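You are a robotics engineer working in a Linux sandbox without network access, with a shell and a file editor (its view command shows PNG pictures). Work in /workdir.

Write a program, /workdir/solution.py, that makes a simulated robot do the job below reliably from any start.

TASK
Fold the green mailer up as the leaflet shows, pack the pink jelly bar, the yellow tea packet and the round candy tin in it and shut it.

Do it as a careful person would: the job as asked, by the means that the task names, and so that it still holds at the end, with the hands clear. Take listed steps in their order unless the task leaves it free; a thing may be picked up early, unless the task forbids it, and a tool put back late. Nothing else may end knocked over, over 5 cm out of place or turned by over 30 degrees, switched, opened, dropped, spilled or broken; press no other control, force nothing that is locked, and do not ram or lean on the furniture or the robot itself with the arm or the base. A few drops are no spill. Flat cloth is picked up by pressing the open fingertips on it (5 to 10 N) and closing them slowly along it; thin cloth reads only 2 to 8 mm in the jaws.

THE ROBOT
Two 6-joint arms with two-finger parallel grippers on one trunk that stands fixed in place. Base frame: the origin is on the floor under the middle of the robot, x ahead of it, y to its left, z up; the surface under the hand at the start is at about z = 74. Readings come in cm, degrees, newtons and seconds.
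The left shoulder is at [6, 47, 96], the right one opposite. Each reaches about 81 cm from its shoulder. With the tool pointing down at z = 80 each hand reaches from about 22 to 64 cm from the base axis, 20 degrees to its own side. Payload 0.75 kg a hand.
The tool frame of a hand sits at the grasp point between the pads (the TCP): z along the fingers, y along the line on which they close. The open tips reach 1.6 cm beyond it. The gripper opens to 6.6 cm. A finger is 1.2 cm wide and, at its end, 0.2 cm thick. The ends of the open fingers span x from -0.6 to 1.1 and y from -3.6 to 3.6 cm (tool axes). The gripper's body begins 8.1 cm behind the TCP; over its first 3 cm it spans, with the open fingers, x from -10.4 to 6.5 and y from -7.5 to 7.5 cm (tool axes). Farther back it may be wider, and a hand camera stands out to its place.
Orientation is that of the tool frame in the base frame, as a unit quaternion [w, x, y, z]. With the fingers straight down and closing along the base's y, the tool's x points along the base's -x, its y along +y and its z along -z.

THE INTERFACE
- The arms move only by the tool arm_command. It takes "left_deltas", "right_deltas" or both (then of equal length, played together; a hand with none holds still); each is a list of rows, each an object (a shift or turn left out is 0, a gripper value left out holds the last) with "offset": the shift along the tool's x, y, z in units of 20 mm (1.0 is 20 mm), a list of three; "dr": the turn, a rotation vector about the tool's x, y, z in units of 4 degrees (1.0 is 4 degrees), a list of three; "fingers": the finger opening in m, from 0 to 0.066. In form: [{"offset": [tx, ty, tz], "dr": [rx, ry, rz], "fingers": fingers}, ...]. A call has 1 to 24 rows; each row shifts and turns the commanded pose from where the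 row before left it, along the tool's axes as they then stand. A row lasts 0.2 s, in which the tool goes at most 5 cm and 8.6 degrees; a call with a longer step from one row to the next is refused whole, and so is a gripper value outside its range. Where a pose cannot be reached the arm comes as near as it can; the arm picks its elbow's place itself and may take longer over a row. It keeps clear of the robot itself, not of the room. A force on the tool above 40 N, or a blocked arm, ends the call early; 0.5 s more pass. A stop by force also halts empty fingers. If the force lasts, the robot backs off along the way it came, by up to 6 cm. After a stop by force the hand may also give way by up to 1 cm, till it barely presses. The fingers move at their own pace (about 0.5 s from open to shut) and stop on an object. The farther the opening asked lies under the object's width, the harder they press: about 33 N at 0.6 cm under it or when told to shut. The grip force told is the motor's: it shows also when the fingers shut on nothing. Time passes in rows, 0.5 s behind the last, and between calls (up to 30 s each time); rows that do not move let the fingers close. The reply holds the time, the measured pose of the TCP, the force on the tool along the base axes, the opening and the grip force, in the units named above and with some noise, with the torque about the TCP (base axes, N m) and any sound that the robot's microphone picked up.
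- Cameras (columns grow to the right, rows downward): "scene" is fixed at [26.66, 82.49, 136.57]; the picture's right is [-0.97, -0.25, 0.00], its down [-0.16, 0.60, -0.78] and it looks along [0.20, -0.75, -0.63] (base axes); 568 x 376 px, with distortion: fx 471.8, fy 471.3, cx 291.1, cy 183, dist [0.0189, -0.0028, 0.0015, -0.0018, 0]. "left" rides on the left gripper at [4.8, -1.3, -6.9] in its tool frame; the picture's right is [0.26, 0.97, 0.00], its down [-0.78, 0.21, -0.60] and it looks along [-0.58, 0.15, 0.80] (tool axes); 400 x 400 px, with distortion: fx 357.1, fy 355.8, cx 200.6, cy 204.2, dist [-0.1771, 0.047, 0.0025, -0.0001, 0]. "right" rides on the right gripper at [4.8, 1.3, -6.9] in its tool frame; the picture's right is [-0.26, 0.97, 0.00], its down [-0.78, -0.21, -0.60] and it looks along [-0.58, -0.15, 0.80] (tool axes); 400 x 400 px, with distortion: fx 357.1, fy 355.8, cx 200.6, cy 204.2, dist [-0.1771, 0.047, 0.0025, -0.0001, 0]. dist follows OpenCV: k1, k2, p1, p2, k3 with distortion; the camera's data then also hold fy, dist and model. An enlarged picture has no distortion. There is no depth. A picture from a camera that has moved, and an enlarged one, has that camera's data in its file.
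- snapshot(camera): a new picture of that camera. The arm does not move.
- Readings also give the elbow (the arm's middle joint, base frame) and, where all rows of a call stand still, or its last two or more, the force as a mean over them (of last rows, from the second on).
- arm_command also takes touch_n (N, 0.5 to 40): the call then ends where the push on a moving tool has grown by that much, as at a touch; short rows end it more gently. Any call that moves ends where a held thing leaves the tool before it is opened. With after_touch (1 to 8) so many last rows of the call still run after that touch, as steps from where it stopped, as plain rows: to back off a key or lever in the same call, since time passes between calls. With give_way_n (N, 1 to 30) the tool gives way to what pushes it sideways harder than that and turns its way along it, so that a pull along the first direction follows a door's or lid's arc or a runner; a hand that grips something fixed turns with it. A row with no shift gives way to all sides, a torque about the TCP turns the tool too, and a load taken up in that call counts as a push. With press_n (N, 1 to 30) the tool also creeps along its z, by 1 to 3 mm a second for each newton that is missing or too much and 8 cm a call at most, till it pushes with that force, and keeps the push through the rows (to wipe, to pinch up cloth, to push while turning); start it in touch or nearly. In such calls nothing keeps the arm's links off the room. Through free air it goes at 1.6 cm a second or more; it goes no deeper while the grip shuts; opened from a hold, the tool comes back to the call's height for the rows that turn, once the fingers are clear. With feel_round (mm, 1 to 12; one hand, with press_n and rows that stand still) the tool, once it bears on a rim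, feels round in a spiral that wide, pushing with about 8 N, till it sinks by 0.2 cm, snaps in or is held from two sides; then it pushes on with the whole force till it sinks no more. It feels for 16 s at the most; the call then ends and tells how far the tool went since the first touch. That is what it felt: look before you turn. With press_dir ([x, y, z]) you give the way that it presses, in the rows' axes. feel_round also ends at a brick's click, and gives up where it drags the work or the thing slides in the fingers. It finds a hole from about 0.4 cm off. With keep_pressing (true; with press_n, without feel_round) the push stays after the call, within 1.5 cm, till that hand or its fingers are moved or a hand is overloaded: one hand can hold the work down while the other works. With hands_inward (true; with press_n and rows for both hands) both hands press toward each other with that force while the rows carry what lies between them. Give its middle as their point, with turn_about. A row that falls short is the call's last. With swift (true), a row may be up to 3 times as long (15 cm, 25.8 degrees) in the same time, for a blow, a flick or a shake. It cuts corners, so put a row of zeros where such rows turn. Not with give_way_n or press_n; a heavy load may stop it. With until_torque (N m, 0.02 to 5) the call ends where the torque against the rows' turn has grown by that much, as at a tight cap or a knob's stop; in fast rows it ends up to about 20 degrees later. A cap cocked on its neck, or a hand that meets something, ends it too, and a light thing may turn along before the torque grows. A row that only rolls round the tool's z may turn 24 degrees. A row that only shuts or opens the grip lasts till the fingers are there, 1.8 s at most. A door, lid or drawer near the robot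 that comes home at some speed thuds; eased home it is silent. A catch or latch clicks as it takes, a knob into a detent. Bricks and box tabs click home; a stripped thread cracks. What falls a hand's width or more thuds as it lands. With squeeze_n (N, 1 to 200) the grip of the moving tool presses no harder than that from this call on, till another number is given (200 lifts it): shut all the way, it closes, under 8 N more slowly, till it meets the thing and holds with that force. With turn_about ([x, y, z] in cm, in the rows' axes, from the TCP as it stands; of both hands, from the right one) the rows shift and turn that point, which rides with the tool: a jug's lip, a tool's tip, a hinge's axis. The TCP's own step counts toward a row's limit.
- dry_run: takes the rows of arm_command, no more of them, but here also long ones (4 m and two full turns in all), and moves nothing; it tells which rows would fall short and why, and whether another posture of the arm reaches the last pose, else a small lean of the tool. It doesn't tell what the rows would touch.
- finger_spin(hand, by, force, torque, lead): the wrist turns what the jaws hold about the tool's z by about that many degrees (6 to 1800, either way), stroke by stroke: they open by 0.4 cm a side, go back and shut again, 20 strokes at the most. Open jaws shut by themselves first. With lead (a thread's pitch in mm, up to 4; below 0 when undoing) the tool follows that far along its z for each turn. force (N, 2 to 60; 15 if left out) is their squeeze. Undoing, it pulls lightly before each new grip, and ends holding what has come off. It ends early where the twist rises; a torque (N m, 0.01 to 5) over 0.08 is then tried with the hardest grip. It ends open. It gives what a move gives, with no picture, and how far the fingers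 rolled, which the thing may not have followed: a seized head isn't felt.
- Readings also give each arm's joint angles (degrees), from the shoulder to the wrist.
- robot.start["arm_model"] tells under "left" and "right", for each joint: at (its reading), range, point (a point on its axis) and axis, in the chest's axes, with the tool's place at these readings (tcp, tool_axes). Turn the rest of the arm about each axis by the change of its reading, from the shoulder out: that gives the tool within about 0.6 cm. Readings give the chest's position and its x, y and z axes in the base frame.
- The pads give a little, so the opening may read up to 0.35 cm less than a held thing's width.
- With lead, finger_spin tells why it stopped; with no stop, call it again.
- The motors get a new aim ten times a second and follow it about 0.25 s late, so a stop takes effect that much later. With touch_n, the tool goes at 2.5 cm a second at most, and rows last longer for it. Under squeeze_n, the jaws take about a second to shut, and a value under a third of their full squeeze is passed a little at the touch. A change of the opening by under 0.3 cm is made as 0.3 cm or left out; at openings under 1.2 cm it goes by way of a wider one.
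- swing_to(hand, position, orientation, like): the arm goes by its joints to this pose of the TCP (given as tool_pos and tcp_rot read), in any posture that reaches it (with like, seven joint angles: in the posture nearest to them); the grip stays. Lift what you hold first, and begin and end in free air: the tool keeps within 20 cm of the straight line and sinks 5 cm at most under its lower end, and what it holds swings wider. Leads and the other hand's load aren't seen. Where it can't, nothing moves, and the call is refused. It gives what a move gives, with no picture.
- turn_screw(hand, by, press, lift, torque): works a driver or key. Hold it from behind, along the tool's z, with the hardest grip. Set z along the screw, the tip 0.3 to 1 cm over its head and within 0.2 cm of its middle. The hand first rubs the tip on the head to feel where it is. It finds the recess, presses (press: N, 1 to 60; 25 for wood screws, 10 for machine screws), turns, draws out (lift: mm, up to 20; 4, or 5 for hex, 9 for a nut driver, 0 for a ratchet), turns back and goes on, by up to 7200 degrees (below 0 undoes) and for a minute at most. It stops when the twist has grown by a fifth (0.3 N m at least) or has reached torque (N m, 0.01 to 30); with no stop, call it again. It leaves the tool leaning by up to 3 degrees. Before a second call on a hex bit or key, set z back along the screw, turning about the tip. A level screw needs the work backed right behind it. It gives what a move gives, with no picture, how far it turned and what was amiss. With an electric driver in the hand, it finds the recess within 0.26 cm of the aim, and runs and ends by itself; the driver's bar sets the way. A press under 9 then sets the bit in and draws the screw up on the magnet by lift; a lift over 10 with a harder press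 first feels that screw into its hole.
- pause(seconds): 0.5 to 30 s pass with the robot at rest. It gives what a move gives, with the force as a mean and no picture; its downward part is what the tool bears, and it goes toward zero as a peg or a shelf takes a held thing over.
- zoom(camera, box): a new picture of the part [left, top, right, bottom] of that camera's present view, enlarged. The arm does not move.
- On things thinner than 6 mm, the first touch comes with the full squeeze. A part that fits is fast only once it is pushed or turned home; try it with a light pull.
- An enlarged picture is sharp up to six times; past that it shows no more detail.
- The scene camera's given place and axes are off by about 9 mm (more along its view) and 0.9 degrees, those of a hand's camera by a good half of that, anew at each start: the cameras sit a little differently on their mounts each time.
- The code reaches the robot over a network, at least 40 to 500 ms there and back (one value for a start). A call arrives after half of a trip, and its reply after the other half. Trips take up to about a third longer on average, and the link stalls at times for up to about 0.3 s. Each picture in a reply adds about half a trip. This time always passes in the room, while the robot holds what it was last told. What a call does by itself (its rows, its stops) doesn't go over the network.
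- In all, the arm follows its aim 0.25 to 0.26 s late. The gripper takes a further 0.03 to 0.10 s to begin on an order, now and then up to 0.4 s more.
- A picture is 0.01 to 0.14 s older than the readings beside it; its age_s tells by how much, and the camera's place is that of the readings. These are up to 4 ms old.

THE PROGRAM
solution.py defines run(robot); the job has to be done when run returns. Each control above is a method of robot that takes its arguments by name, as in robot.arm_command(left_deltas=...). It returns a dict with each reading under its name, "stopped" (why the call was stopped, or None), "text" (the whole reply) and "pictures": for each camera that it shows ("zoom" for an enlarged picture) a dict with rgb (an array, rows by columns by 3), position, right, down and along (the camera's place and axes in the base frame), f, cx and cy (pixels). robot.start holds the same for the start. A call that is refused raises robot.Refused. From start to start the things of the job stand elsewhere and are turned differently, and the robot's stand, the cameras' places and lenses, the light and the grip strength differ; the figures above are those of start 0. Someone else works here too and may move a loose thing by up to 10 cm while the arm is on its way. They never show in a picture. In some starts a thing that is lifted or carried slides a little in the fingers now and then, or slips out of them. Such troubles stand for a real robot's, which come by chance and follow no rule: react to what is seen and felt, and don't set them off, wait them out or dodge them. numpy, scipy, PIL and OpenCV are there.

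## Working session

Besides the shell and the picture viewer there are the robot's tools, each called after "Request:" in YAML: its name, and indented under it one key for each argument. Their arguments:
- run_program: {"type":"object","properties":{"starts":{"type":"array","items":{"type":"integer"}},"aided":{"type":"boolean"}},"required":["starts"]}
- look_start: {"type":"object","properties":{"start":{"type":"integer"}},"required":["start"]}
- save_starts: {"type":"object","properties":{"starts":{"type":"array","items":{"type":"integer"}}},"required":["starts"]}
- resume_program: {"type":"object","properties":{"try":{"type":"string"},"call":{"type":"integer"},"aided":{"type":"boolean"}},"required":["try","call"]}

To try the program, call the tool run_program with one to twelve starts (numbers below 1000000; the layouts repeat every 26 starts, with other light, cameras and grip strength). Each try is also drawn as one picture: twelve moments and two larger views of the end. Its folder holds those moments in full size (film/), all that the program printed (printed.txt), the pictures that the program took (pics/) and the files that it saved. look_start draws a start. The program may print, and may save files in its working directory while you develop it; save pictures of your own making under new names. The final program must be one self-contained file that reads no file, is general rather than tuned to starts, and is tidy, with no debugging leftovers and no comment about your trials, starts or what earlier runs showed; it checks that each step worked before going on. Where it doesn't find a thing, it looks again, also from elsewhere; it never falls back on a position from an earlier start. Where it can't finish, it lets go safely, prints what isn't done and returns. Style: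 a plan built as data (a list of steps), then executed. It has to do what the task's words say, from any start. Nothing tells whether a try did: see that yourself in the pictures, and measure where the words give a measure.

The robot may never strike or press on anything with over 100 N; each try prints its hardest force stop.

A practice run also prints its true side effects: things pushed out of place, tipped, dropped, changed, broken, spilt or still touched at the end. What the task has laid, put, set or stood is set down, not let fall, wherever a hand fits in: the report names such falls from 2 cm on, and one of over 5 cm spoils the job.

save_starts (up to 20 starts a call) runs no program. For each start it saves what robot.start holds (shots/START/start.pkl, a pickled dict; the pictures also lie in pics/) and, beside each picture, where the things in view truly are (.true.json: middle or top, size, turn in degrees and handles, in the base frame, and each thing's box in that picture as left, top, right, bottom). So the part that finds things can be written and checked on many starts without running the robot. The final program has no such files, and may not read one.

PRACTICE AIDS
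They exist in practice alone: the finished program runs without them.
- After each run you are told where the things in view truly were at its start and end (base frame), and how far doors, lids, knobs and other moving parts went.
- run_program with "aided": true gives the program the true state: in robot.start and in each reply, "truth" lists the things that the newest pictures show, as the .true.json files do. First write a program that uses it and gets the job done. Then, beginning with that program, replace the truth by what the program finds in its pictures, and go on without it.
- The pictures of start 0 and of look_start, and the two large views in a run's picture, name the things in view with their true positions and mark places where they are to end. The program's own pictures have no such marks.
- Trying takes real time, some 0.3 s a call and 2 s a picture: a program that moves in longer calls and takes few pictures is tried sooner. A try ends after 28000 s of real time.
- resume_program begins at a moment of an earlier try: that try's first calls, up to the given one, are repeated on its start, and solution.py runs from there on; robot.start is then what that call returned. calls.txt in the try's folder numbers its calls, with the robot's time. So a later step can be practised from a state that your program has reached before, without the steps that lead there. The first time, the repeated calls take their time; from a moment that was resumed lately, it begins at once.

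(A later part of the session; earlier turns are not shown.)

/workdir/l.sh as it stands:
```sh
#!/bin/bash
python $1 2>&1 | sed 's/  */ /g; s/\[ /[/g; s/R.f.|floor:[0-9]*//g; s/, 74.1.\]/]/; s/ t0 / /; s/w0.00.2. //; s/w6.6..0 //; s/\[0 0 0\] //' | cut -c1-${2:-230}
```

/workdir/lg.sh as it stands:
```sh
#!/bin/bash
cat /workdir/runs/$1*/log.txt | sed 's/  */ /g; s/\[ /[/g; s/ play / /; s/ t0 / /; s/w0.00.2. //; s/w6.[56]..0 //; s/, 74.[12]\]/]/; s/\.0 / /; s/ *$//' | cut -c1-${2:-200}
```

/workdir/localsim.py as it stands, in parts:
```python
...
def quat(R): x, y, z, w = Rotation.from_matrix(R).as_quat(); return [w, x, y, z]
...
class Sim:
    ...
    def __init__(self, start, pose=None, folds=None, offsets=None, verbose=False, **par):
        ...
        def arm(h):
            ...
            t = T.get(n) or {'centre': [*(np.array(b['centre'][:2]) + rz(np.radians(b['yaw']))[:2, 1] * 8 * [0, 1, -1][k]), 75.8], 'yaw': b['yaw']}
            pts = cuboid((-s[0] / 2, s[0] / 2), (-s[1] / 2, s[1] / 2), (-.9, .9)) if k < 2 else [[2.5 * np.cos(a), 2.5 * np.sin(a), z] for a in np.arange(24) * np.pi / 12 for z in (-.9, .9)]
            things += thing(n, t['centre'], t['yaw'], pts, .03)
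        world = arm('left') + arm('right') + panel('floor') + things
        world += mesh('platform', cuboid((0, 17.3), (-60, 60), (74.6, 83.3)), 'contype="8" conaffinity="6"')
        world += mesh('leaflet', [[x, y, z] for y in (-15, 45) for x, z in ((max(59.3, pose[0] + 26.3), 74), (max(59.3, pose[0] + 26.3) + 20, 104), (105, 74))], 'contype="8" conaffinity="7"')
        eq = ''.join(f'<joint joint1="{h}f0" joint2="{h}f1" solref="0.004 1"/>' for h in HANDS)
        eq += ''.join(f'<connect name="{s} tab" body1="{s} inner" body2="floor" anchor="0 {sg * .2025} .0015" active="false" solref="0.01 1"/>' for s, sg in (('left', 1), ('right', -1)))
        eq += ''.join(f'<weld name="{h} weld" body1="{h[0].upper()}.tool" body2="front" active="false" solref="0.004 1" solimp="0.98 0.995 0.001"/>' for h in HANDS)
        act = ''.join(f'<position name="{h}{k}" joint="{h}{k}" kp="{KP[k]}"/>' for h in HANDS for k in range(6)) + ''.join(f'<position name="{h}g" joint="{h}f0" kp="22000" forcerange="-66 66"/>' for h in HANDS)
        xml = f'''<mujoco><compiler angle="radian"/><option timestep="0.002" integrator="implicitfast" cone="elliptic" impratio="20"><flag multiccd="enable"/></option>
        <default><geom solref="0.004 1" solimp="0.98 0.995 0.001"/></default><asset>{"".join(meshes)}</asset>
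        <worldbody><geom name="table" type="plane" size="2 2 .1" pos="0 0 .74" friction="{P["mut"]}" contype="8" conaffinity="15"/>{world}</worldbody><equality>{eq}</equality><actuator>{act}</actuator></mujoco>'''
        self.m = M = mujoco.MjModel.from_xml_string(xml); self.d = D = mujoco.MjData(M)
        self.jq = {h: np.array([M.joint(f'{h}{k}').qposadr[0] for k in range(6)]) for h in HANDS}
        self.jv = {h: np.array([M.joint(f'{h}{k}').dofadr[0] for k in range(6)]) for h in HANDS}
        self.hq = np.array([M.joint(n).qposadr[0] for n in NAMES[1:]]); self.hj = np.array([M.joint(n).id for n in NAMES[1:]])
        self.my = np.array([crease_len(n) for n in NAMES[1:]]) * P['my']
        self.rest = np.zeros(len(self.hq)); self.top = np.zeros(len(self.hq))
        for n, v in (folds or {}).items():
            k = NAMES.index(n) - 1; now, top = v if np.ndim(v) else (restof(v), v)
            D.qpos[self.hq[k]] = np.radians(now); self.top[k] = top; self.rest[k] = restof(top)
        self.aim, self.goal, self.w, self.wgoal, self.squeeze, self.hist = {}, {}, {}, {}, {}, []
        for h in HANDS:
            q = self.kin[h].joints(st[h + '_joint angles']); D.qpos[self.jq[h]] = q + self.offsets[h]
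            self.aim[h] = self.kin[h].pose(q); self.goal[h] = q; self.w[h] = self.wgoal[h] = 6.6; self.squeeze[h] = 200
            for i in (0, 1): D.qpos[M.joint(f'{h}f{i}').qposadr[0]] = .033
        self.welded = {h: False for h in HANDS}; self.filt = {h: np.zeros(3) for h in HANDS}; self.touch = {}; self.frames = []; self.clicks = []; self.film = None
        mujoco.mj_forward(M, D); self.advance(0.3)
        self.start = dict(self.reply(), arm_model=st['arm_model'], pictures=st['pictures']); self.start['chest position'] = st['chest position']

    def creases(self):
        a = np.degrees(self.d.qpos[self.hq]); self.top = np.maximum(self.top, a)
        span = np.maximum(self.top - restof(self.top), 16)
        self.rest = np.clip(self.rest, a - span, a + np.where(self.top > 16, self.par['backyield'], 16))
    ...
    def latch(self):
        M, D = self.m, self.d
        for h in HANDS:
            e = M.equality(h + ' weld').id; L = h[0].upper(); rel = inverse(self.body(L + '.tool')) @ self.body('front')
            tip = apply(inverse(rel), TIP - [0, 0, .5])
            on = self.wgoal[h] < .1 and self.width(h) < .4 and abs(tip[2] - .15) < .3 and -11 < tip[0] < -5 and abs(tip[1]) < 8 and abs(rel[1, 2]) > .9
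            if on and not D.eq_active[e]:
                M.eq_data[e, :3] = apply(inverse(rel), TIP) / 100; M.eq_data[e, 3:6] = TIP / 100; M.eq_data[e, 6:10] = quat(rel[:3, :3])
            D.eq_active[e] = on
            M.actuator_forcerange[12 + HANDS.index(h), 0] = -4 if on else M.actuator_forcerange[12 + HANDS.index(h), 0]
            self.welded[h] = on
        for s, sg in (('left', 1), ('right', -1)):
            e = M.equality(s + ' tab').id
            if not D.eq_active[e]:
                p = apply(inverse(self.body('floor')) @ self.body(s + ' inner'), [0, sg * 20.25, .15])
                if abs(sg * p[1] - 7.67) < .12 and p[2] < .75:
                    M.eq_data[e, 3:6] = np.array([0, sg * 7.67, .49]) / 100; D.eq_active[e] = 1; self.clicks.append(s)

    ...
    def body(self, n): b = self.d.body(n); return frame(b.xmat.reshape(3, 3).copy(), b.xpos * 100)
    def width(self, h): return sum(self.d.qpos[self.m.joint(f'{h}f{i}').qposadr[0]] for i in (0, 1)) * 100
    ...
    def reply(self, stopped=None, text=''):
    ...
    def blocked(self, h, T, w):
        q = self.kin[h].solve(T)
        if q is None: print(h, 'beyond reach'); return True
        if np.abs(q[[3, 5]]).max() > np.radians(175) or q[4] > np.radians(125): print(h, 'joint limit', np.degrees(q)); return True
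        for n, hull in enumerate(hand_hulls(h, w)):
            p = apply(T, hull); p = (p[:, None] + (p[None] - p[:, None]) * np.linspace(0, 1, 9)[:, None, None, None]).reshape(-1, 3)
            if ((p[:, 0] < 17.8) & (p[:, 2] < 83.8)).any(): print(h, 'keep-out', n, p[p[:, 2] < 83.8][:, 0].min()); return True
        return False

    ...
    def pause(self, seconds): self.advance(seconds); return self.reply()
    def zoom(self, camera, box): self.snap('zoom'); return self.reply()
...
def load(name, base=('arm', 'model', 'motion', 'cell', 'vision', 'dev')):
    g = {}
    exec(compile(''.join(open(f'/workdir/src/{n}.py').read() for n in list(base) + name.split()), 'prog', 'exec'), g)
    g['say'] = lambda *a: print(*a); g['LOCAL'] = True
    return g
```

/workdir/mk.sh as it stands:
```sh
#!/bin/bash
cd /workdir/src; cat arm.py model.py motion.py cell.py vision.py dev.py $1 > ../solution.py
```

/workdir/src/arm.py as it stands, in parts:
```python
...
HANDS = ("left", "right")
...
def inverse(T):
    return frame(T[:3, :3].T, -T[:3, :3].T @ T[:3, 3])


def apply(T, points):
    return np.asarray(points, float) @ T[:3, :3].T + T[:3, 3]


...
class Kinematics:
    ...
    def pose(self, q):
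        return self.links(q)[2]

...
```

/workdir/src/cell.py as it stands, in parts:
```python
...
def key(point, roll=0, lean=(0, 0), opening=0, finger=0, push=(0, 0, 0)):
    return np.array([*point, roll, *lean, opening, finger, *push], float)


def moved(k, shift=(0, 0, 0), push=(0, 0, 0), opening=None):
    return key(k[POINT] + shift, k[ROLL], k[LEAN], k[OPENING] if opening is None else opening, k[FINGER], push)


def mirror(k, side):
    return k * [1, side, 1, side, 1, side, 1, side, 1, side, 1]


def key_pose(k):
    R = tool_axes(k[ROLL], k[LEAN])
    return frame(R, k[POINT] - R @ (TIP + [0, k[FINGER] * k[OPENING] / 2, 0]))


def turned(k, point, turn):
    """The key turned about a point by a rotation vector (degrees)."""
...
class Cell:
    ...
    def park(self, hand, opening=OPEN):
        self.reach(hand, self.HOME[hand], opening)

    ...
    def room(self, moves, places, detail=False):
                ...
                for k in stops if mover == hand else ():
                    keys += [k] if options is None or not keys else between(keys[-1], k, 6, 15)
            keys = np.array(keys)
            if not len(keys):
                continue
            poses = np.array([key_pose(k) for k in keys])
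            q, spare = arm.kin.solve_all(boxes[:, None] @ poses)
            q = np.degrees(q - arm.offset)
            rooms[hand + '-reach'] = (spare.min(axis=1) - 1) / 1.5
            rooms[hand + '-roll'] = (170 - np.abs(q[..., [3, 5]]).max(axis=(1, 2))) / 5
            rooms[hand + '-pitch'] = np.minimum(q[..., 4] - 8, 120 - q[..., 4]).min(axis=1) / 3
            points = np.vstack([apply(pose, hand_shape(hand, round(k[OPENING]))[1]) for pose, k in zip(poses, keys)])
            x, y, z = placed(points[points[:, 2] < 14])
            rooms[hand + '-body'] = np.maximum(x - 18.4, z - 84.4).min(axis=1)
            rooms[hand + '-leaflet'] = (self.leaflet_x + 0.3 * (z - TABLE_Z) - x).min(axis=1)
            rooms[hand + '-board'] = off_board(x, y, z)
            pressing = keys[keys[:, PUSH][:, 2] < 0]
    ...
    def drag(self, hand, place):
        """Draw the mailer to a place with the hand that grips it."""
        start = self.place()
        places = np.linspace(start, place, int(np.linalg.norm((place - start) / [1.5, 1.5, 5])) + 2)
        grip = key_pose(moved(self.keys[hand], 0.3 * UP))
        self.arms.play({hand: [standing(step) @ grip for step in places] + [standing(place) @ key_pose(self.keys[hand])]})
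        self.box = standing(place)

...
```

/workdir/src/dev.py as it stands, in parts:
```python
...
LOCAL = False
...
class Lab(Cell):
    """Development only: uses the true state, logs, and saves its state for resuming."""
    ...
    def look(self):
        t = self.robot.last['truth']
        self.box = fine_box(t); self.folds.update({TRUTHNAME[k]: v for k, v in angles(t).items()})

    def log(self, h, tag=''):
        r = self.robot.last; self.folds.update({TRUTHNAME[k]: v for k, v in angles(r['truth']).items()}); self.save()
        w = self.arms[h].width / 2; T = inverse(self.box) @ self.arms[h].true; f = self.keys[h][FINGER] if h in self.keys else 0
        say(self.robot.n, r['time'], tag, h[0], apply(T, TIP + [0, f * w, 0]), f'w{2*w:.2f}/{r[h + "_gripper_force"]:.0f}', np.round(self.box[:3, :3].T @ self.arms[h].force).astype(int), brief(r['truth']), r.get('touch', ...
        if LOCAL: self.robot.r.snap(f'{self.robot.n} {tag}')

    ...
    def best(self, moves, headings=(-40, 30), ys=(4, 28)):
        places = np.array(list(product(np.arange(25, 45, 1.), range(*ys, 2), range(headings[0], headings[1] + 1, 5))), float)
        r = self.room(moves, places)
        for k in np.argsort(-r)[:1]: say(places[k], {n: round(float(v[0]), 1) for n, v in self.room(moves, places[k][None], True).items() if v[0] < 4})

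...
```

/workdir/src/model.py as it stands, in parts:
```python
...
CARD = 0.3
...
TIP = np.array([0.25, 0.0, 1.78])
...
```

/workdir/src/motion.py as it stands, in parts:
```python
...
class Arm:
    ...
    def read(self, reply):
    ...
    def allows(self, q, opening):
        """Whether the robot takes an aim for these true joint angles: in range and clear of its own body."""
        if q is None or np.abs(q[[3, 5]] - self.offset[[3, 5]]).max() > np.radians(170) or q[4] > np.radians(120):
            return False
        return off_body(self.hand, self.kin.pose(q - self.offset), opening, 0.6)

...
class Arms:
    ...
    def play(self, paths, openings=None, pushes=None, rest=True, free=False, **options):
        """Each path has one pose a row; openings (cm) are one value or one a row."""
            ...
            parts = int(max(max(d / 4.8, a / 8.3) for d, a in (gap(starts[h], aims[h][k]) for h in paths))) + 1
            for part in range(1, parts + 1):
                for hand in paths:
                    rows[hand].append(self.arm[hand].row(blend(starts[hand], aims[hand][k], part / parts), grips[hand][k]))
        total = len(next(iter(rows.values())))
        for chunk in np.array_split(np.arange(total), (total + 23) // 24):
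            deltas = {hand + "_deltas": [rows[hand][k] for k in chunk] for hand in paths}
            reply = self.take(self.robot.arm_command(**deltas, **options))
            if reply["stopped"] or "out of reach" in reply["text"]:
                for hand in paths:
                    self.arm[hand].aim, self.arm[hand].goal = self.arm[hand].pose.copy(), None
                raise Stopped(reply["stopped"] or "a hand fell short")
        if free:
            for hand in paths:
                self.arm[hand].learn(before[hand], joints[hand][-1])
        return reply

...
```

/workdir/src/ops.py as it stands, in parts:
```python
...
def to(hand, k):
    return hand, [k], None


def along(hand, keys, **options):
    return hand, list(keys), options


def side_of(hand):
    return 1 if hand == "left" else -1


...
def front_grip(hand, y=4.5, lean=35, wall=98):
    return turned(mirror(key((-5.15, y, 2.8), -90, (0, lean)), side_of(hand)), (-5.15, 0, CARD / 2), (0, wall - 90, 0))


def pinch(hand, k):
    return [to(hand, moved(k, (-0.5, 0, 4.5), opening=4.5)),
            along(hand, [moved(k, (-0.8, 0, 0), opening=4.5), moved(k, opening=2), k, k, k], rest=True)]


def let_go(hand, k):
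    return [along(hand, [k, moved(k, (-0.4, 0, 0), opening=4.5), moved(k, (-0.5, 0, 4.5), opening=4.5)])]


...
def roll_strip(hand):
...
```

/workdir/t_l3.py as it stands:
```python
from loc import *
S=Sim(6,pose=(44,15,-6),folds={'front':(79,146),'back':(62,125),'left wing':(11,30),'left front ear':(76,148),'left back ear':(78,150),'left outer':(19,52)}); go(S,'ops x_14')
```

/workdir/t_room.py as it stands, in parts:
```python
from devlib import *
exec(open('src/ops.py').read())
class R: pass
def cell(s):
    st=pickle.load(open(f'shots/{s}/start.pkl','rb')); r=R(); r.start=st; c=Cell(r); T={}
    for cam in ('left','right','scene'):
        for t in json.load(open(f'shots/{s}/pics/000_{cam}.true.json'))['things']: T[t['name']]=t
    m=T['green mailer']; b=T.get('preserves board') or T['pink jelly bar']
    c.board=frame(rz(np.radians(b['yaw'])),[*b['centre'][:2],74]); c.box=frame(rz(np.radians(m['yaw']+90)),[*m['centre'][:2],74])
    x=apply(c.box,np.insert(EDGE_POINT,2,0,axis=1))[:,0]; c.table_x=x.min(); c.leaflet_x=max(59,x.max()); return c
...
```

```bash
cd /workdir
python3 - <<'E'
s=open('localsim.py').read()
s=s.replace('''<weld name="{h} weld" body1="{h[0].upper()}.tool" body2="front" active="false" solref="0.004 1" solimp="0.98 0.995 0.001"/>' for h in HANDS)''','''<weld name="{h} {w}" body1="{h[0].upper()}.tool" body2="{w}" active="false" solref="0.004 1" solimp="0.98 0.995 0.001"/>' for h in HANDS for w in ('front', 'back'))''')
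i=s.index("        for h in HANDS:\n            e = M.equality(h + ' weld')"); j=s.index("        for s, sg in (('left', 1), ('right', -1)):\n            e = M.equality(s + ' tab')")
s=s[:i]+'''        for h in HANDS:
            self.welded[h] = False
            for w, sg in (('front', -1), ('back', 1)):
                e = M.equality(f'{h} {w}').id; L = h[0].upper(); rel = inverse(self.body(L + '.tool')) @ self.body(w)
                tip = apply(inverse(rel), TIP - [0, 0, .5])
                on = self.wgoal[h] < .1 and self.width(h) < .45 and abs(tip[2] - .15) < .3 and 5 < sg * tip[0] < 11 and abs(tip[1]) < 8 and abs(rel[1, 2]) > .9
                if on and not D.eq_active[e]:
                    M.eq_data[e, :3] = apply(inverse(rel), TIP) / 100; M.eq_data[e, 3:6] = TIP / 100; M.eq_data[e, 6:10] = quat(rel[:3, :3])
                D.eq_active[e] = on
                if on: M.actuator_forcerange[12 + HANDS.index(h), 0] = -4; self.welded[h] = True
'''+s[j:]
open('localsim.py','w').write(s)
s=open('src/ops.py').read()
s=s.replace('''def pinch(hand, k):''','''def back_grip(hand, wall):
    return turned(mirror(key((5.15, 6.7, 2.9), -90, (0, 55)), side_of(hand)), (5.15, 0, CARD / 2), (0, 90 - wall, 0))


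def drawn_back(k, distance, opening):
    return moved(k, -distance * key_pose(k)[:3, 2], opening=opening)


def pinch(hand, k):''')
open('src/ops.py','w').write(s)
s=open('src/motion.py').read()
s=s.replace('''            if reply["stopped"] or "out of reach" in reply["text"]:''','''            if "left the tool" in (reply["stopped"] or ""):
                for hand in paths:
                    self.arm[hand].aim, self.arm[hand].goal = self.arm[hand].pose.copy(), None
                return reply
            if reply["stopped"] or "out of reach" in reply["text"]:''')
open('src/motion.py','w').write(s)
E
cat > src/x_14.py <<'E'
def run(robot):
    c = Lab(robot, 6, ('032_start6', 96)); c.look()
    if LOCAL: c.park('left')
    B = back_grip('right', 64)
    c.play([to('right', drawn_back(B, 8, 4.5)), along('right', [moved(B, opening=4.5), moved(B, opening=2), B, B, B], rest=True)])
    c.play([along('right', [back_grip('right', 90)])]); c.look()
    c.play(roll_strip('left')); c.park('left')
    B = back_grip('right', 85)
    c.play([along('right', [moved(B, opening=4.5), drawn_back(B, 8, 4.5)])]); c.park('right')
    if not LOCAL: c.zoom(); r = c.robot.pause(seconds=1); c.log('left')
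E
./l.sh t_l3.py 250; ./mk.sh "ops.py x_14.py"; python3 -c "
import pickle; print(list(pickle.load(open('runs/032_start6/state.pkl','rb'))))"; sed -n 92,100p runs/032_start6/calls.txt | cut -c1-100
```

```text
3 9.3 park l [-24.02 34.67 20.22] [44.0, 15.0] -96.0 bw=61 fw=79 lbe=81 lfe=80 llw=10 low=22 
4 13.9 to r [8.36 -13.26 6.73] w4.50/0 [44.0, 15.0] -96.0 bw=61 fw=79 lbe=81 lfe=80 llw=10 low=22 
5 20.2 play r [6.33 -6.7 2.6 ] w0.39/2 [4 0 -2] [43.94, 15.03] -96.2 bw=62 fw=79 lbe=81 lfe=80 llw=10 low=22 R.f1|back:4 
6 21.8 play r [5.03 -6.68 2.91] w0.39/2 [4 0 0] [43.82, 15.06] -96.2 bw=88 fw=79 lbe=81 lfe=80 llw=10 low=22 R.f1|back:4 
7 27.2 to l [-0.63 22.15 2.34] [43.86, 15.07] -96.2 bw=87 fw=79 lbe=81 lfe=80 llw=10 low=22 R.f1|back:4 
8 30.0 play l [-0.44 9.3 9.77] [0 1 0] [43.88, 15.08, 74.2] -96.2 bw=87 fw=78 lbe=88 lfe=87 liw=7 llw=10 low=83 lwt=8 L.f0|linner:1 L.f1|linner:2 R.f1|back:4 
9 33.6 play l [-0.63 4.58 6.13] w4.29/2 [-1 4 4] [43.95, 15.0] -96.2 bw=88 fw=79 lbe=90 lfe=90 liw=12 llw=10 low=90 lwt=79 L.f0|linner:3 L.f1|linner:1 L.f1|louter:5 R.f1|back:4 lback ear|louter:3 lfront ear|louter 
10 34.9 play l [-0.46 4.84 4.8 ] w3.69/1 [-1 2 3] [44.07, 14.88] -96.2 bw=88 fw=79 lbe=90 lfe=90 liw=15 llw=10 low=90 lwt=100 L.f0|linner:2 L.f1|louter:7 R.f1|back:4 lback ear|louter:5 lfront ear|louter:1 lfront ear|ltop:2 
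11 36.5 play l [-0.41 5.7 3.2 ] w2.69/2 [0 1 4] [44.1, 14.85] -96.1 bw=88 fw=79 lbe=90 lfe=90 liw=48 llw=10 low=90 lwt=101 L.f0|linner:6 L.f1|louter:7 R.f1|back:4 lback ear|louter lfront ear|louter:2 lfront ear|ltop:4 
12 37.9 play l [-0.44 7.15 2.31] w1.24/2 [0 0 3] [44.12, 14.83] -96.2 bw=88 fw=80 lbe=90 lfe=89 liw=76 llw=10 low=90 lwt=102 L.f0|linner:3 L.f1|louter:7 R.f1|back:4 lback ear|linner:1 lfront ear|linner lfront ear|louter:1 lfront ear|ltop:4 
13 39.3 play l [-0.47 7.39 2.28] w0.97/19 [-1 0 2] [44.13, 14.85] -96.2 bw=88 fw=80 lbe=90 lfe=89 liw=79 llw=10 low=89 lwt=102 L.f0|linner:20 L.f1|louter:21 R.f1|back:4 lback ear|linner:7 lback ear|louter:2 lfront ear|linner:8 lfront ear|louter:2 lfr
14 41.1 play l [-0.57 6.19 8.01] w3.60/0 [44.05, 14.94] -96.2 bw=88 fw=80 lbe=90 lfe=89 liw=81 llw=10 low=90 lwt=98 L.f0|linner:20 L.f1|louter:21 R.f1|back:4 lback ear|linner:7 lback ear|louter:1 lfront ear|linner:6 lfront ear|louter:1 
16 48.6 park l [-24.27 37.85 20.22] [44.04, 14.97, 74.21] -96.2 bw=88 fw=80 lbe=90 lfe=89 liw=82 llw=10 low=90 lwt=97 R.f1|back:4 lback ear|linner:1 
17 51.2 play r [5.79 -13.25 7.46] w4.50/0 [43.77, 14.85] -94.3 bw=78 fw=79 lbe=89 lfe=89 liw=82 llw=10 low=89 lwt=97 R.f0|back:32 R.f1|back:26 R.f1|rback ear:5 lback ear|linner:3 lback ear|louter:1 lfront ear|linner 
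18 56.6 park r [-11.14 -46.51 24.23] [43.77, 14.85] -94.3 bw=78 fw=79 lbe=89 lfe=89 liw=83 llw=10 low=89 lwt=96 lback ear|linner lfront ear|linner 
real 9 sim 57
[7, 8, 9, 10, 11, 12, 13, 14, 15, 16, 17, 18, 19, 20, 21, 22, 23, 24, 25, 26, 27, 28, 29, 30, 31, 32, 33, 34, 35, 36, 37, 38, 39, 40, 41, 42, 43, 44, 45, 46, 47, 48, 49, 50, 51, 52, 53, 54, 55, 56, 57, 58, 59, 60, 61, 62, 63, 64, 65, 66, 67, 68, 69, 70, 71, 72, 73, 74, 75, 76, 77, 78, 79, 80, 81, 82, 83, 84, 85, 86, 87, 88, 89, 90, 91, 92, 93, 94, 95, 96, 97, 98, 100, 101, 102, 103, 104, 105, 106, 107, 99]
92 218.4 s arm_command
93 220.9 s arm_command
94 223.3 s arm_command
95 225.6 s arm_command
96 230.1 s arm_command
97 230.3 s zoom
98 235.7 s arm_command
99 239.0 s arm_command
100 244.7 s arm_command
```

```bash
cd /workdir && sed -i "s/'032_start6', 96/'032_start6', 97/" src/x_14.py && ./mk.sh "ops.py x_14.py"
```

```text
(no output)
```

Request:
resume_program:
  try: "032_start6"
  call: 97
  aided: true

```text
start 6: the program crashed; ended at 237 s after 2 calls; force stops 0; side effects: none; picture: runs/036_start6/film.png
truly, at the start (base frame, cm): green mailer middle [32.1, 3.1, 74.1], turned -98.0 degrees; pink jelly bar middle [38.9, -23.8, 75.8], turned -78.0 degrees; green mailer inside top [32.5, 3.0, 74.3], turned -98.0 degrees; yellow tea packet middle [46.3, -22.3, 75.8], turned -78.0 degrees; round candy tin middle [30.6, -25.5, 75.8], turned -78.0 degrees; preserves board middle [38.3, -24.0, 74.4], turned -78.0 degrees; green mailer back wall middle [40.1, 2.0, 74.1], turned to -0.0 degrees (shut 90.0, open 0.0); green mailer left back ear middle [41.3, 12.1, 74.1], turned to 0.0 degrees (shut 90.0, open 0.0); green mailer front wall middle [24.2, 4.2, 74.1], turned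 to -0.0 degrees (shut 90.0, open 0.0); green mailer left outer wall middle [33.6, 14.2, 74.1], turned to -0.0 degrees (shut 90.0, open 0.0); green mailer right inner wall middle [29.7, -14.4, 74.1], turned to -0.0 degrees (shut 90.0, open 0.0); green mailer right back ear middle [38.5, -8.1, 74.1], turned to 0.0 degrees (shut 90.0, open 0.0); green mailer right outer wall middle [30.6, -8.1, 74.1], turned to -0.0 degrees (shut 90.0, open 0.0); green mailer lid middle [47.9, 0.9, 74.1], turned to -0.0 degrees (shut 90.0, open 0.0); green mailer left wall top middle [34.1, 17.4, 74.1], turned to -0.0 degrees (shut 90.0, open 0.0); green mailer left front ear middle [25.7, 14.3, 74.1], turned to -0.0 degrees (shut 90.0, open 0.0)
truly, at the end (base frame, cm): green mailer middle [43.8, 14.8, 74.1], turned -96.0 degrees; green mailer inside top [44.2, 14.8, 74.3], turned -96.0 degrees; round candy tin middle [30.6, -25.5, 75.8], turned -78.0 degrees; green mailer right back ear middle [49.3, 4.0, 76.5], turned to -0.9 degrees (shut 90.0, open 0.0); green mailer right lid wing middle [53.1, 4.5, 83.7], turned to 0.2 degrees (shut 90.0, open 0.0); green mailer right outer wall middle [42.7, 3.6, 74.2], turned to 0.8 degrees (shut 90.0, open 0.0); green mailer right wall top middle [42.4, 0.4, 74.2], turned to -0.5 degrees (shut 90.0, open 0.0); green mailer right inner wall middle [42.1, -2.7, 74.3], turned to 0.4 degrees (shut 90.0, open 0.0); green mailer back wall middle [50.4, 14.2, 76.7], turned to 61.0 degrees (shut 90.0, open 0.0); green mailer lid middle [54.0, 13.8, 83.7], turned to 1.8 degrees (shut 90.0, open 0.0); green mailer tuck flap middle [57.4, 13.5, 90.4], turned to 0.3 degrees (shut 90.0, open 0.0); green mailer front wall middle [38.2, 15.4, 77.0],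 turned to 78.8 degrees (shut 90.0, open 0.0); green mailer left back ear middle [49.2, 22.8, 77.6], turned to 77.5 degrees (shut 90.0, open 0.0); mailer leaflet middle [71.4, 7.6, 87.3], turned -91.0 degrees; green mailer left lid wing middle [54.6, 23.1, 83.9], turned to 10.6 degrees (shut 90.0, open 0.0); green mailer left front ear middle [41.1, 23.7, 77.3], turned to 75.6 degrees (shut 90.0, open 0.0)
truly, parts that move: green mailer back wall turns from 90 (shut) to 0 (open) degrees: -0 at the start, -0 to 138 on the way, 61 at the end; green mailer left back ear turns from 90 (shut) to 0 (open) degrees: 0 at the start, -2.7 to 153.3 on the way, 77.5 at the end; green mailer front wall turns from 90 (shut) to 0 (open) degrees: -0 at the start, -0 to 88.4 on the way, 78.8 at the end; green mailer left outer wall turns from 90 (shut) to 0 (open) degrees: -0 at the start, -0 to 52.5 on the way, 19.1 at the end; green mailer right inner wall turns from 90 (shut) to 0 (open) degrees: -0 at the start, -0 to 0.4 on the way, 0.4 at the end; green mailer right back ear turns from 90 (shut) to 0 (open) degrees: 0 at the start, -2.7 to 0.6 on the way, -0.9 at the end; green mailer right outer wall turns from 90 (shut) to 0 (open) degrees: -0 at the start, -0.1 to 1.1 on the way, 0.8 at the end; green mailer lid turns from 90 (shut) to 0 (open) degrees: -0 at the start, -0 to 15.9 on the way, 1.8 at the end
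Traceback (most recent call last):
  File "solution.py", line 1118, in run
    c.play([to('right', drawn_back(B, 8, 4.5)), along('right', [moved(B, opening=4.5), moved(B, opening=2), B, B, B], rest=True)])
    ~~~~~~^^^^^^^^^^^^^^^^^^^^^^^^^^^^^^^^^^^^^^^^^^^^^^^^^^^^^^^^^^^^^^^^^^^^^^^^^^^^^^^^^^^^^^^^^^^^^^^^^^^^^^^^^^^^^^^^^^^^^^^^
  File "solution.py", line 602, in play
    self.follow(hand, keys, **options)
    ~~~~~~~~~~~^^^^^^^^^^^^^^^^^^^^^^^
  File "solution.py", line 949, in follow
    try: super().follow(hand, keys, *a, **kw)
         ~~~~~~~~~~~~~~^^^^^^^^^^^^^^^^^^^^^^
  File "solution.py", line 593, in follow
    self.arms.play({hand: [self.box @ key_pose(k) for k in rows]},
    ~~~~~~~~~~~~~~^^^^^^^^^^^^^^^^^^^^^^^^^^^^^^^^^^^^^^^^^^^^^^^^
  File "solution.py", line 425, in play
    raise Stopped(reply["stopped"] or "a hand fell short")
<run_path>.Stopped: a hand fell short
```

```bash
cd /workdir && ./lg.sh 036 220 ; grep -i -n 'click\|sound\|hear\|left the' runs/036*/text.txt; ls runs/036*/pics
```

```text
98 235 to r [8.41 -13.3 6.9 ] w4.49/0 [-5 -3 3] [43.8, 14.8] -96.0 bw=61 fw=79 lbe=78 l=2 rfe=-6
99 236.6 STOP a hand fell short r [7.14 -9.66 4.11] w4.49/0 [-18 -17 7] [43.8, 14.8] -96 bw=61 fw=79 lbe=78 l=2 rfe=-6
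 angles: [35.1, 70.4, 0.0, 40.9, 64.2, 59.9, -69.0]
right_elbow: [30.71, -29.59, 100.51]
right hand out of reach, approached as far as the arm can: row 4 (row 4: joint 2 at its end (1 is at the shoulder); short by 0.8 cm and 0 degrees)
right joints allow a turn about the tool's z of: [240.0, -100.0]
chest position: [0.0, -0.0, 96.0]
chest axes: [[1.0, 0.0, 0.0], [0.0, 1.0, 0.0], [0.0, 0.0, 1.0]]
131_zoom.json
131_zoom.png
```

```bash
cd /workdir && cat src/arm.py && python3 -c "
import pickle
s=pickle.load(open('shots/6/start.pkl','rb'))
for h in ('left','right'):
    m=s['arm_model'][h]
    print(m if not isinstance(m,dict) else {k:(v if k!='joints' else [j['range'] for j in v]) for k,v in m.items()})
" | cut -c1-1200
```

```text
from functools import lru_cache
from itertools import combinations, product

import cv2
import numpy as np
from scipy.spatial import ConvexHull
from scipy.spatial.transform import Rotation

HANDS = ("left", "right")
TABLE_Z = 74.0
UP = np.array([0.0, 0.0, 1.0])


def unit(v):
    v = np.asarray(v, float)
    return v / np.linalg.norm(v)


def rot(vector):
    return cv2.Rodrigues(np.asarray(vector, float))[0]


def rotvec(matrix):
    return Rotation.from_matrix(matrix).as_rotvec()


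def rx(a):
    c, s = np.cos(a), np.sin(a)
    return np.array([[1, 0, 0], [0, c, -s], [0, s, c]])


def ry(a):
    c, s = np.cos(a), np.sin(a)
    return np.array([[c, 0, s], [0, 1, 0], [-s, 0, c]])


def rz(a):
    c, s = np.cos(a), np.sin(a)
    return np.array([[c, -s, 0], [s, c, 0], [0, 0, 1]])


def frame(R=np.eye(3), p=(0, 0, 0)):
    T = np.eye(4)
    T[:3, :3], T[:3, 3] = R, p
    return T


def inverse(T):
    return frame(T[:3, :3].T, -T[:3, :3].T @ T[:3, 3])


def apply(T, points):
    return np.asarray(points, float) @ T[:3, :3].T + T[:3, 3]


def blend(A, B, t):
    turn = rotvec(A[:3, :3].T @ B[:3, :3])
    return frame(A[:3, :3] @ rot(turn * t), A[:3, 3] + (B[:3, 3] - A[:3, 3]) * t)


def gap(A, B):
    """Distance (cm) and angle (degrees) between two poses."""
    cosine = (np.trace(A[:3, :3].T @ B[:3, :3]) - 1) / 2
    return np.linalg.norm(A[:3, 3] - B[:3, 3]), np.degrees(np.arccos(np.clip(cosine, -1, 1)))


class Kinematics:
    """One arm's joints (radians), in the sense of the right arm; the left arm is its mirror image."""

    FLANGE = ry(np.pi / 2)
    STIFFNESS = np.array([150, 265, 227, 30, 37, 10.4])

    def __init__(self, hand, start):
        model = start["arm_model"][hand]
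        points = np.array(model["point"])
        self.sense = np.array([-1, 1, 1, -1, 1, -1] if hand == "left" else [1] * 6)
        self.shoulder = points[1] + np.round(start["chest position"], 1)
        upper = points[3] - points[1]
        self.upper = np.linalg.norm(upper)
        self.kink = np.arctan2(np.hypot(*upper[:2]), upper[2]) - np.radians(model["at"][1])
        self.fore = np.linalg.norm(points[5] - points[3])
        self.wrist = np.linalg.norm(np.array(model["tcp"]) - points[5])
        self.limits = np.radians(np.delete(model["range"], 2, axis=0))

    def joints(self, reading):
        return np.radians(np.delete(reading, 2)) * self.sense

    def links(self, q):
        """The elbow, the wrist's centre and the tool's pose."""
        base = rz(q[0])
        elbow = self.shoulder + base @ ry(q[1] + self.kink) @ UP * self.upper
        fore = base @ ry(q[1] + q[2] - np.pi / 2)
        wrist = elbow + fore[:, 0] * self.fore
        hand = fore @ rx(q[3]) @ ry(q[4]) @ rx(q[5])
        return elbow, wrist, frame(hand @ self.FLANGE, wrist + hand[:, 0] * self.wrist)

    def pose(self, q):
        return self.links(q)[2]

    def give(self, q, point, force):
        """How far the soft joints' aims must lie ahead for the tool to push with this force at this point."""
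        local = apply(inverse(self.pose(q)), point)
        levers = np.array([apply(self.pose(q + 1e-4 * step), local) - point for step in np.eye(6)]) / 1e-4
        return levers @ force / 100 / self.STIFFNESS

    def solve_all(self, poses):
        """For tool poses (elbow up, wrist bent down): the joints, and how far (cm) each is within reach."""
        w = poses[..., :3, 3] - poses[..., :3, 2] * self.wrist - self.shoulder
        spare = self.upper + self.fore - np.linalg.norm(w, axis=-1)
        reach = np.clip(self.upper + self.fore - spare, 15, self.upper + self.fore - 1e-6)
        inner = np.arccos((self.upper ** 2 + reach ** 2 - self.fore ** 2) / (2 * self.upper * reach))
        q0 = np.arctan2(w[..., 1], w[..., 0])
        q1 = np.arctan2(np.hypot(w[..., 0], w[..., 1]), w[..., 2]) - inner - self.kink
        q2 = np.arccos((reach ** 2 - self.upper ** 2 - self.fore ** 2) / (2 * self.upper * self.fore)) + self.kink
        c0, s0, c, s = np.cos(q0), np.sin(q0), np.sin(q1 + q2), -np.cos(q1 + q2)
        fore = np.stack([c0 * c, s0 * c, -s, -s0, c0, 0 * c, c0 * s, s0 * s, c], axis=-1).reshape(*q0.shape, 3, 3)
        M = fore @ poses[..., :3, :3] @ self.FLANGE.T
        return np.stack([q0, q1, q2, np.arctan2(M[..., 1, 0], -M[..., 2, 0]), np.arccos(np.clip(M[..., 0, 0], -1, 1)),
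                         np.arctan2(M[..., 0, 1], M[..., 0, 2])], axis=-1), spare

    def solve(self, pose):
        """The joints for one pose, or None out of reach."""
        q, spare = self.solve_all(pose)
        return q if spare > 0.05 else None
{'at': [56.29, 40.32, 0.0, 35.67, -0.01, 104.88, 56.17], 'range': [[-175.0, 175.0], [-104.0, 70.0], [0.0, 0.0], [2.0, 178.0], [-175.0, 175.0], [-105.0, 126.0], [-175.0, 175.0]], 'point': [[6.0, 47.0, -4.81], [6.0, 47.0, 0.0], [6.0, 47.0, 0.0], [19.29, 27.07, 19.02], [30.06, 10.93, 23.86], [35.45, 2.86, 26.28], [35.36, 2.99, 15.81]], 'axis': [[0.0, 0.0, -1.0], [0.8319, 0.5549, 0.0], [0.0, 0.0, 0.0], [0.8319, 0.5549, 0.0], [-0.5384, 0.8071, -0.2421], [0.8319, 0.555, 0.0001], [0.0083, -0.0126, 0.9999]], 'slides': [False, False, False, False, False, False, False], 'tcp': [35.29, 3.11, 6.31], 'tool_axes': [[-1.0, 0.0013, 0.0075], [0.0014, 0.9999, 0.0126], [-0.0075, 0.0126, -0.9999]]}
{'at': [27.15, -6.04, 0.0, 111.72, -0.01, 74.78, 27.06], 'range': [[-175.0, 175.0], [-104.0, 70.0], [0.0, 0.0], [2.0, 178.0], [-175.0, 175.0], [-105.0, 126.0], [-175.0, 175.0]], 'point': [[6.0, -47.0, -4.8], [6.0, -47.0, 0.0], [6.0, -47.0, 0.0], [8.46, -45.74, 30.46], [25.59, -36.95, 25.06], [34.16, -32.56, 22.36], [34.09, -32.6, 11.88]], 'axis': [[0.0, 0.0, 1.0], [-0.4564, 0.8898, 0.0], [0.0, 0.0, 0.0], [-0.4564, 0.8898, 0.0], [0.8567, 0.4394, -0.2701], [-0.4564, 0.8898, -0.0002], [-0.0068, -0.0038, -1.0]], 'slides': [False, False, False, False, False, False, False], 'tcp': [34.03, -32.63, 2.38], 'tool_axes': [[-1.0, -0.0009, 0.006], [-0.0009, 1.0, -0.0037], [-0.006, -0.0038, -1.0]]}
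```

```bash
cd /workdir && python3 - <<'E'
s=open('src/motion.py').read()
s=s.replace('''        if q is None or np.abs(q[[3, 5]] - self.offset[[3, 5]]).max() > np.radians(170) or q[4] > np.radians(120):
            return False
''','''        if q is None or np.any(np.abs(np.degrees(q - self.offset))[[1, 3, 4, 5]] > [69, 170, 120, 170]):
            return False
''')
open('src/motion.py','w').write(s)
s=open('src/cell.py').read()
s=s.replace('''(spare.min(axis=1) - 1) / 1.5''','''np.minimum((spare - 1) / 1.5, (68.5 - q[..., 1]) / 2).min(axis=1)''')
open('src/cell.py','w').write(s)
s=open('localsim.py').read()
s=s.replace("or q[4] > np.radians(125):","or q[4] > np.radians(125) or q[1] > np.radians(70):")
open('localsim.py','w').write(s)
E
cat > src/x_14.py <<'E'
def run(robot):
    c = Lab(robot, 6, ('032_start6', 93)); c.look()
    H = front_grip('left', 0, 0, 88)
    if LOCAL: c.play(pinch('left', H))
    B = back_grip('right', 64)
    grip = [to('right', drawn_back(B, 8, 4.5)), along('right', [moved(B, opening=4.5), moved(B, opening=2), B, B, B], rest=True), along('right', [back_grip('right', 90)])]
    if LOCAL: c.best(grip + roll_strip('left'))
    c.drag('left', (40, 10, -5)); c.play(let_go('left', H)); c.park('left'); c.look()
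    c.play(grip); c.look()
    c.play(roll_strip('left')); c.park('left')
    B = back_grip('right', 85)
    c.play([along('right', [moved(B, opening=4.5), drawn_back(B, 8, 4.5)])]); c.park('right')
    if not LOCAL: c.zoom(); r = c.robot.pause(seconds=1); c.log('left')
E
./l.sh t_l3.py 200
```

```text
3 8.3 to l [-5.75 0.01 7.31] w4.50/0 [44.0, 15.0] -96.0 bw=61 fw=79 lbe=81 lfe=80 llw=10 low=22 
4 12.9 play l [-5.26 -0.01 2.79] w0.41/2 [-4 0 0] [44.08, 14.99] -96.0 bw=61 fw=85 lbe=81 lfe=80 llw=10 low=22 L.f1|front:4 
[42. 8. -15.] {'card-board': 3.9, 'left-roll': 3.4, 'right-board': 3.3}
5 15.8 dragged l [-5.26 0.15 2.79] w0.42/2 [-4 0 0] [40.1, 10.16] -94.9 bw=62 fw=85 lbe=81 lfe=80 llw=10 low=22 L.f1|front:4 
6 18.2 play l [-5.73 -0.01 7.31] w4.50/0 [40.16, 10.14] -94.8 bw=61 fw=79 lbe=81 lfe=80 llw=10 low=22 L.f0|front:33 L.f1|front:33 
7 23.4 park l [-19.85 40.42 20.22] [40.16, 10.14] -94.8 bw=61 fw=79 lbe=81 lfe=80 llw=10 low=22 
8 28.2 to r [8.36 -13.26 6.73] w4.50/0 [40.16, 10.14] -94.8 bw=61 fw=79 lbe=81 lfe=80 llw=10 low=22 
9 34.4 play r [6.35 -6.69 2.6 ] w0.40/2 [4 0 -2] [40.12, 10.17] -95.0 bw=62 fw=79 lbe=81 lfe=80 llw=10 low=22 R.f1|back:4 
10 36.1 play r [5.05 -6.68 2.92] w0.40/2 [4 0 0] [39.99, 10.18] -94.9 bw=88 fw=79 lbe=81 lfe=80 llw=10 low=22 R.f1|back:4 
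12 42.7 to l [-0.62 22.16 2.34] [40.04, 10.19] -95.0 bw=87 fw=79 lbe=81 lfe=80 llw=10 low=22 R.f1|back:4 
13 45.5 play l [-0.47 9.28 9.66] [0 1 0] [40.06, 10.19] -95.0 bw=88 fw=78 lbe=88 lfe=87 liw=7 llw=10 low=83 lwt=8 L.f0|linner L.f1|linner:2 R.f1|back:4 
14 49.1 play l [-0.66 4.57 6.12] w4.29/2 [-1 5 4] [40.14, 10.12] -95.0 bw=88 fw=79 lbe=90 lfe=91 liw=12 llw=10 low=90 lwt=79 L.f0|linner:2 L.f1|linner:1 L.f1|louter:5 R.f1|back:4 lback ear|louter:4 lf
15 50.4 play l [-0.5 4.82 4.76] w3.70/1 [-1 2 3] [40.24, 10.0] -94.9 bw=88 fw=79 lbe=90 lfe=90 liw=15 llw=10 low=90 lwt=100 L.f0|linner:2 L.f1|louter:9 R.f1|back:4 lback ear|louter:6 lfront ear|louter
16 52.0 play l [-0.45 5.69 3.17] w2.69/2 [-1 1 4] [40.26, 9.97] -94.9 bw=88 fw=79 lbe=90 lfe=90 liw=48 llw=10 low=90 lwt=101 L.f0|linner:6 L.f1|louter:8 R.f1|back:4 lback ear|louter:2 lfront ear|loute
17 53.4 play l [-0.47 7.15 2.3 ] w1.24/2 [-1 1 3] [40.28, 9.97] -94.9 bw=88 fw=80 lbe=90 lfe=89 liw=76 llw=10 low=90 lwt=102 L.f0|linner:3 L.f1|louter:7 R.f1|back:4 lback ear|linner lback ear|louter l
18 54.8 play l [-0.5 7.39 2.27] w0.97/20 [-1 0 2] [40.29, 9.98] -95.0 bw=88 fw=80 lbe=90 lfe=89 liw=80 llw=10 low=89 lwt=101 L.f0|linner:20 L.f1|louter:21 R.f1|back:4 lback ear|linner:7 lback ear|lout
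19 56.6 play l [-0.59 6.17 8.01] w3.60/0 [40.22, 10.07] -95.1 bw=88 fw=80 lbe=90 lfe=89 liw=82 llw=10 low=90 lwt=97 L.f0|linner:20 L.f1|louter:21 R.f1|back:4 lback ear|linner:7 lback ear|louter:1 lfro
21 64.3 park l [-20.05 43.55 20.22] [40.21, 10.09] -95.1 bw=88 fw=80 lbe=90 lfe=89 liw=82 llw=10 low=90 lwt=97 R.f1|back:4 lback ear|linner:1 
22 66.9 play r [5.79 -13.25 7.46] w4.50/0 [39.95, 9.96] -93.3 bw=78 fw=79 lbe=89 lfe=89 liw=82 llw=10 low=89 lwt=97 R.f0|back:33 R.f1|back:33 lback ear|linner:2 lback ear|louter lfront ear|linner 
23 72.5 park r [-8.75 -41.07 24.23] [39.95, 9.96] -93.3 bw=78 fw=79 lbe=89 lfe=89 liw=83 llw=10 low=89 lwt=96 lback ear|linner lfront ear|linner 
real 10 sim 73
```

```bash
cd /workdir && sed -i "s/(40, 10, -5)/(41, 9, -10)/" src/x_14.py && ./mk.sh "ops.py x_14.py"
```

```text
(no output)
```

Request:
resume_program:
  try: "032_start6"
  call: 93
  aided: true

```text
start 6: the program ran to its end; ended at 280 s after 20 calls; force stops 0; side effects: none; picture: runs/037_start6/film.png
truly, at the start (base frame, cm): green mailer middle [32.1, 3.1, 74.1], turned -98.0 degrees; pink jelly bar middle [38.9, -23.8, 75.8], turned -78.0 degrees; green mailer inside top [32.5, 3.0, 74.3], turned -98.0 degrees; yellow tea packet middle [46.3, -22.3, 75.8], turned -78.0 degrees; round candy tin middle [30.6, -25.5, 75.8], turned -78.0 degrees; preserves board middle [38.3, -24.0, 74.4], turned -78.0 degrees; green mailer back wall middle [40.1, 2.0, 74.1], turned to -0.0 degrees (shut 90.0, open 0.0); green mailer left back ear middle [41.3, 12.1, 74.1], turned to 0.0 degrees (shut 90.0, open 0.0); green mailer front wall middle [24.2, 4.2, 74.1], turned to -0.0 degrees (shut 90.0, open 0.0); green mailer left outer wall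 middle [33.6, 14.2, 74.1], turned to -0.0 degrees (shut 90.0, open 0.0); green mailer right inner wall middle [29.7, -14.4, 74.1], turned to -0.0 degrees (shut 90.0, open 0.0); green mailer right back ear middle [38.5, -8.1, 74.1], turned to 0.0 degrees (shut 90.0, open 0.0); green mailer right outer wall middle [30.6, -8.1, 74.1], turned to -0.0 degrees (shut 90.0, open 0.0); green mailer lid middle [47.9, 0.9, 74.1], turned to -0.0 degrees (shut 90.0, open 0.0); green mailer left wall top middle [34.1, 17.4, 74.1], turned to -0.0 degrees (shut 90.0, open 0.0); green mailer left front ear middle [25.7, 14.3, 74.1], turned to -0.0 degrees (shut 90.0, open 0.0)
truly, at the end (base frame, cm): green mailer middle [41.2, 9.3, 74.1], turned -103.0 degrees; pink jelly bar middle [38.9, -23.8, 75.8], turned -78.0 degrees; yellow tea packet middle [46.3, -22.3, 75.8], turned -78.0 degrees; round candy tin middle [30.6, -25.5, 75.8], turned -78.0 degrees; preserves board middle [38.3, -24.0, 74.4], turned -78.0 degrees; green mailer right inner wall middle [37.4, -7.9, 74.3], turned to 0.4 degrees (shut 90.0, open 0.0); green mailer right wall top middle [38.0, -4.9, 74.2], turned to 0.6 degrees (shut 90.0, open 0.0); green mailer right lid wing middle [48.0, -1.8, 84.3], turned to 1.5 degrees (shut 90.0, open 0.0); green mailer right front ear middle [33.0, 0.6, 76.8], turned to -6.5 degrees (shut 90.0, open 0.0); green mailer right outer wall middle [38.8, -1.7, 74.2], turned to 0.4 degrees (shut 90.0, open 0.0); green mailer right back ear middle [45.0, -2.1, 76.7], turned to -0.7 degrees (shut 90.0, open 0.0); green mailer left wall top middle [43.9, 21.0, 79.0], turned to 36.3 degrees (shut 90.0, open 0.0); green mailer left front ear middle [39.5, 18.4, 77.4], turned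 to 75.8 degrees (shut 90.0, open 0.0); green mailer left inner wall middle [43.3, 18.5, 80.6], turned to 65.2 degrees (shut 90.0, open 0.0); green mailer left outer wall middle [43.5, 19.2, 76.4], turned to 51.2 degrees (shut 90.0, open 0.0)
truly, parts that move: green mailer back wall turns from 90 (shut) to 0 (open) degrees: -0 at the start, -0 to 138 on the way, 69 at the end; green mailer left back ear turns from 90 (shut) to 0 (open) degrees: 0 at the start, -2.7 to 153.3 on the way, 78.1 at the end; green mailer front wall turns from 90 (shut) to 0 (open) degrees: -0 at the start, -0 to 88.4 on the way, 75.4 at the end; green mailer left outer wall turns from 90 (shut) to 0 (open) degrees: -0 at the start, -0 to 90.5 on the way, 51.2 at the end; green mailer right inner wall turns from 90 (shut) to 0 (open) degrees: -0 at the start, -0 to 0.4 on the way, 0.4 at the end; green mailer right back ear turns from 90 (shut) to 0 (open) degrees: 0 at the start, -2.7 to 3.5 on the way, -0.7 at the end; green mailer right outer wall turns from 90 (shut) to 0 (open) degrees: -0 at the start, -0.1 to 2.9 on the way, 0.4 at the end; green mailer lid turns from 90 (shut) to 0 (open) degrees: -0 at the start, -10 to 15.9 on the way, -0.4 at the end
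```

```bash
cd /workdir && ./lg.sh 037 220 ; grep -i -n 'click\|sound\|hear\|left the' runs/037*/text.txt; ls runs/037*/pics
```

```text
94 223.5 dragged l [-5.5 0.07 2.9 ] w0.19/33 [-9 9 4] [40.9, 9.1, 74.3] -100 t1 bw=61 fw=88 lbe=78 llw=11 low=19 lwt=1 l=2 rfe=-6
95 225.8 l [-5.86 -0.05 7.02] w4.49/0 [-1 1 -8] [40.9, 9.0] -100 bw=61 fw=79 lbe=78 llw=11 low=19 lwt=1 l=2 rfe=-6
96 231.3 park l [-24.58 39.22 20.21] [6 1 1] [40.9, 9.0] -100 low=19 lwt=1 rfe=-6
97 236.8 to r [8.53 -13.22 6.92] w4.49/0 [-5 -3 2] [40.9, 9.0] -100 bw=61 fw=79 lbe=78 llw=11 l=2 rfe=-6
98 240.7 r [6.45 -6.62 2.52] w0.21/33 [-1 -2 3] [41.4, 9.0] -100 bw=64 fw=79 lbe=78 llw=10 low=19 lwt=1 rfe=-6
99 242.2 r [5.36 -6.59 2.8 ] w0.21/33 [11 11 -8] [41.5, 9.1] -101 bw=90 fw=79 lbe=77 llw=10 low=16 lwt=1 rfe=-6
100 247.9 to l [-0.77 21.92 2.27] [-10 -2 2] [41.5, 9.1] -101 bw=90 fw=79 lbe=77 llw=10 low=16 lwt=1 rfe=-6
101 250.7 l [-0.08 10.86 9.79] [-4 16 -1] [41.8, 8.4, 74.6] -99 t3 bw=86 fw=75 lbe=85 liw=11 llw=33 low=63 lwt=12 l=-10 rbe=2 rfe=-6 rlw=8 row=3
102 254.2 l [-0.31 4.24 6.33] w4.22/0 [-2 4 8] [41.1, 8.7] -98 bw=89 fw=75 lbe=90 liw=16 llw=137 low=90 lwt=72 l=-2 rbe=4 rfe=-6 rlw=1
103 255.3 l [-0.22 4.65 4.94] w3.55/1 [-14 9 8] [41.2, 8.6] -99 bw=89 fw=75 lbe=90 liw=55 llw=142 low=90 lwt=65 l=-2 rbe=4 rfe=-6 rlw=1
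104 257.3 l [-0.45 5.56 3.22] w2.67/1 [-7 5 6] [41.3, 8.7] -99 bw=90 fw=75 lbe=90 liw=99 llw=133 low=90 lwt=53 l=-3 rbe=3 rfe=-6 rlw=1
105 259.1 l [-0.41 6.65 2.85] w1.43/14 [6 -4 18] [41.4, 8.6] -99 bw=89 fw=75 lbe=90 liw=115 llw=121 low=90 lwt=55 l=-6 rbe=3 rfe=-6 rlw=1
106 260.4 l [-0.45 7.08 2.77] w0.88/22 [7 -5 1] [41.4, 8.6] -99 bw=89 fw=75 lbe=90 liw=122 llw=116 low=90 lwt=57 l=-7 rbe=3 rfe=-6 rlw=1
107 262.1 l [-0.88 5.98 7.68] w3.63/0 [-2 1 -9] [41.5, 9.1, 74.3] -101 t1 bw=89 fw=75 lbe=87 liw=72 llw=86 low=66 lwt=40 rfe=-6 rlw=1
109 270.1 park l [-25.86 42.28 20.24] [6 1 2] [41.5, 9.1, 74.4] -101 t2 bw=89 fw=75 lbe=87 liw=72 llw=85 low=66 rfe=-6 rlw=1
110 272.6 r [5.76 -13.09 6.78] w4.49/0 [9 11 -10] [41.2, 9.3] -103 bw=69 fw=75 lbe=78 liw=65 llw=85 rfe=-6 rlw=2
111 278.3 park r [-6.16 -40.87 24.36] [5 7 2] [41.2, 9.3] -103 liw=65 low=51 lwt=36 rfe=-6 rlw=2
113 280.2 l [-25.92 42.26 20.22] [4 1 0] [41.2, 9.3] -103 lfe=76 liw=65 low=51 lwt=36 rfe=-6 rlw=2
149_zoom.json
149_zoom.png
```

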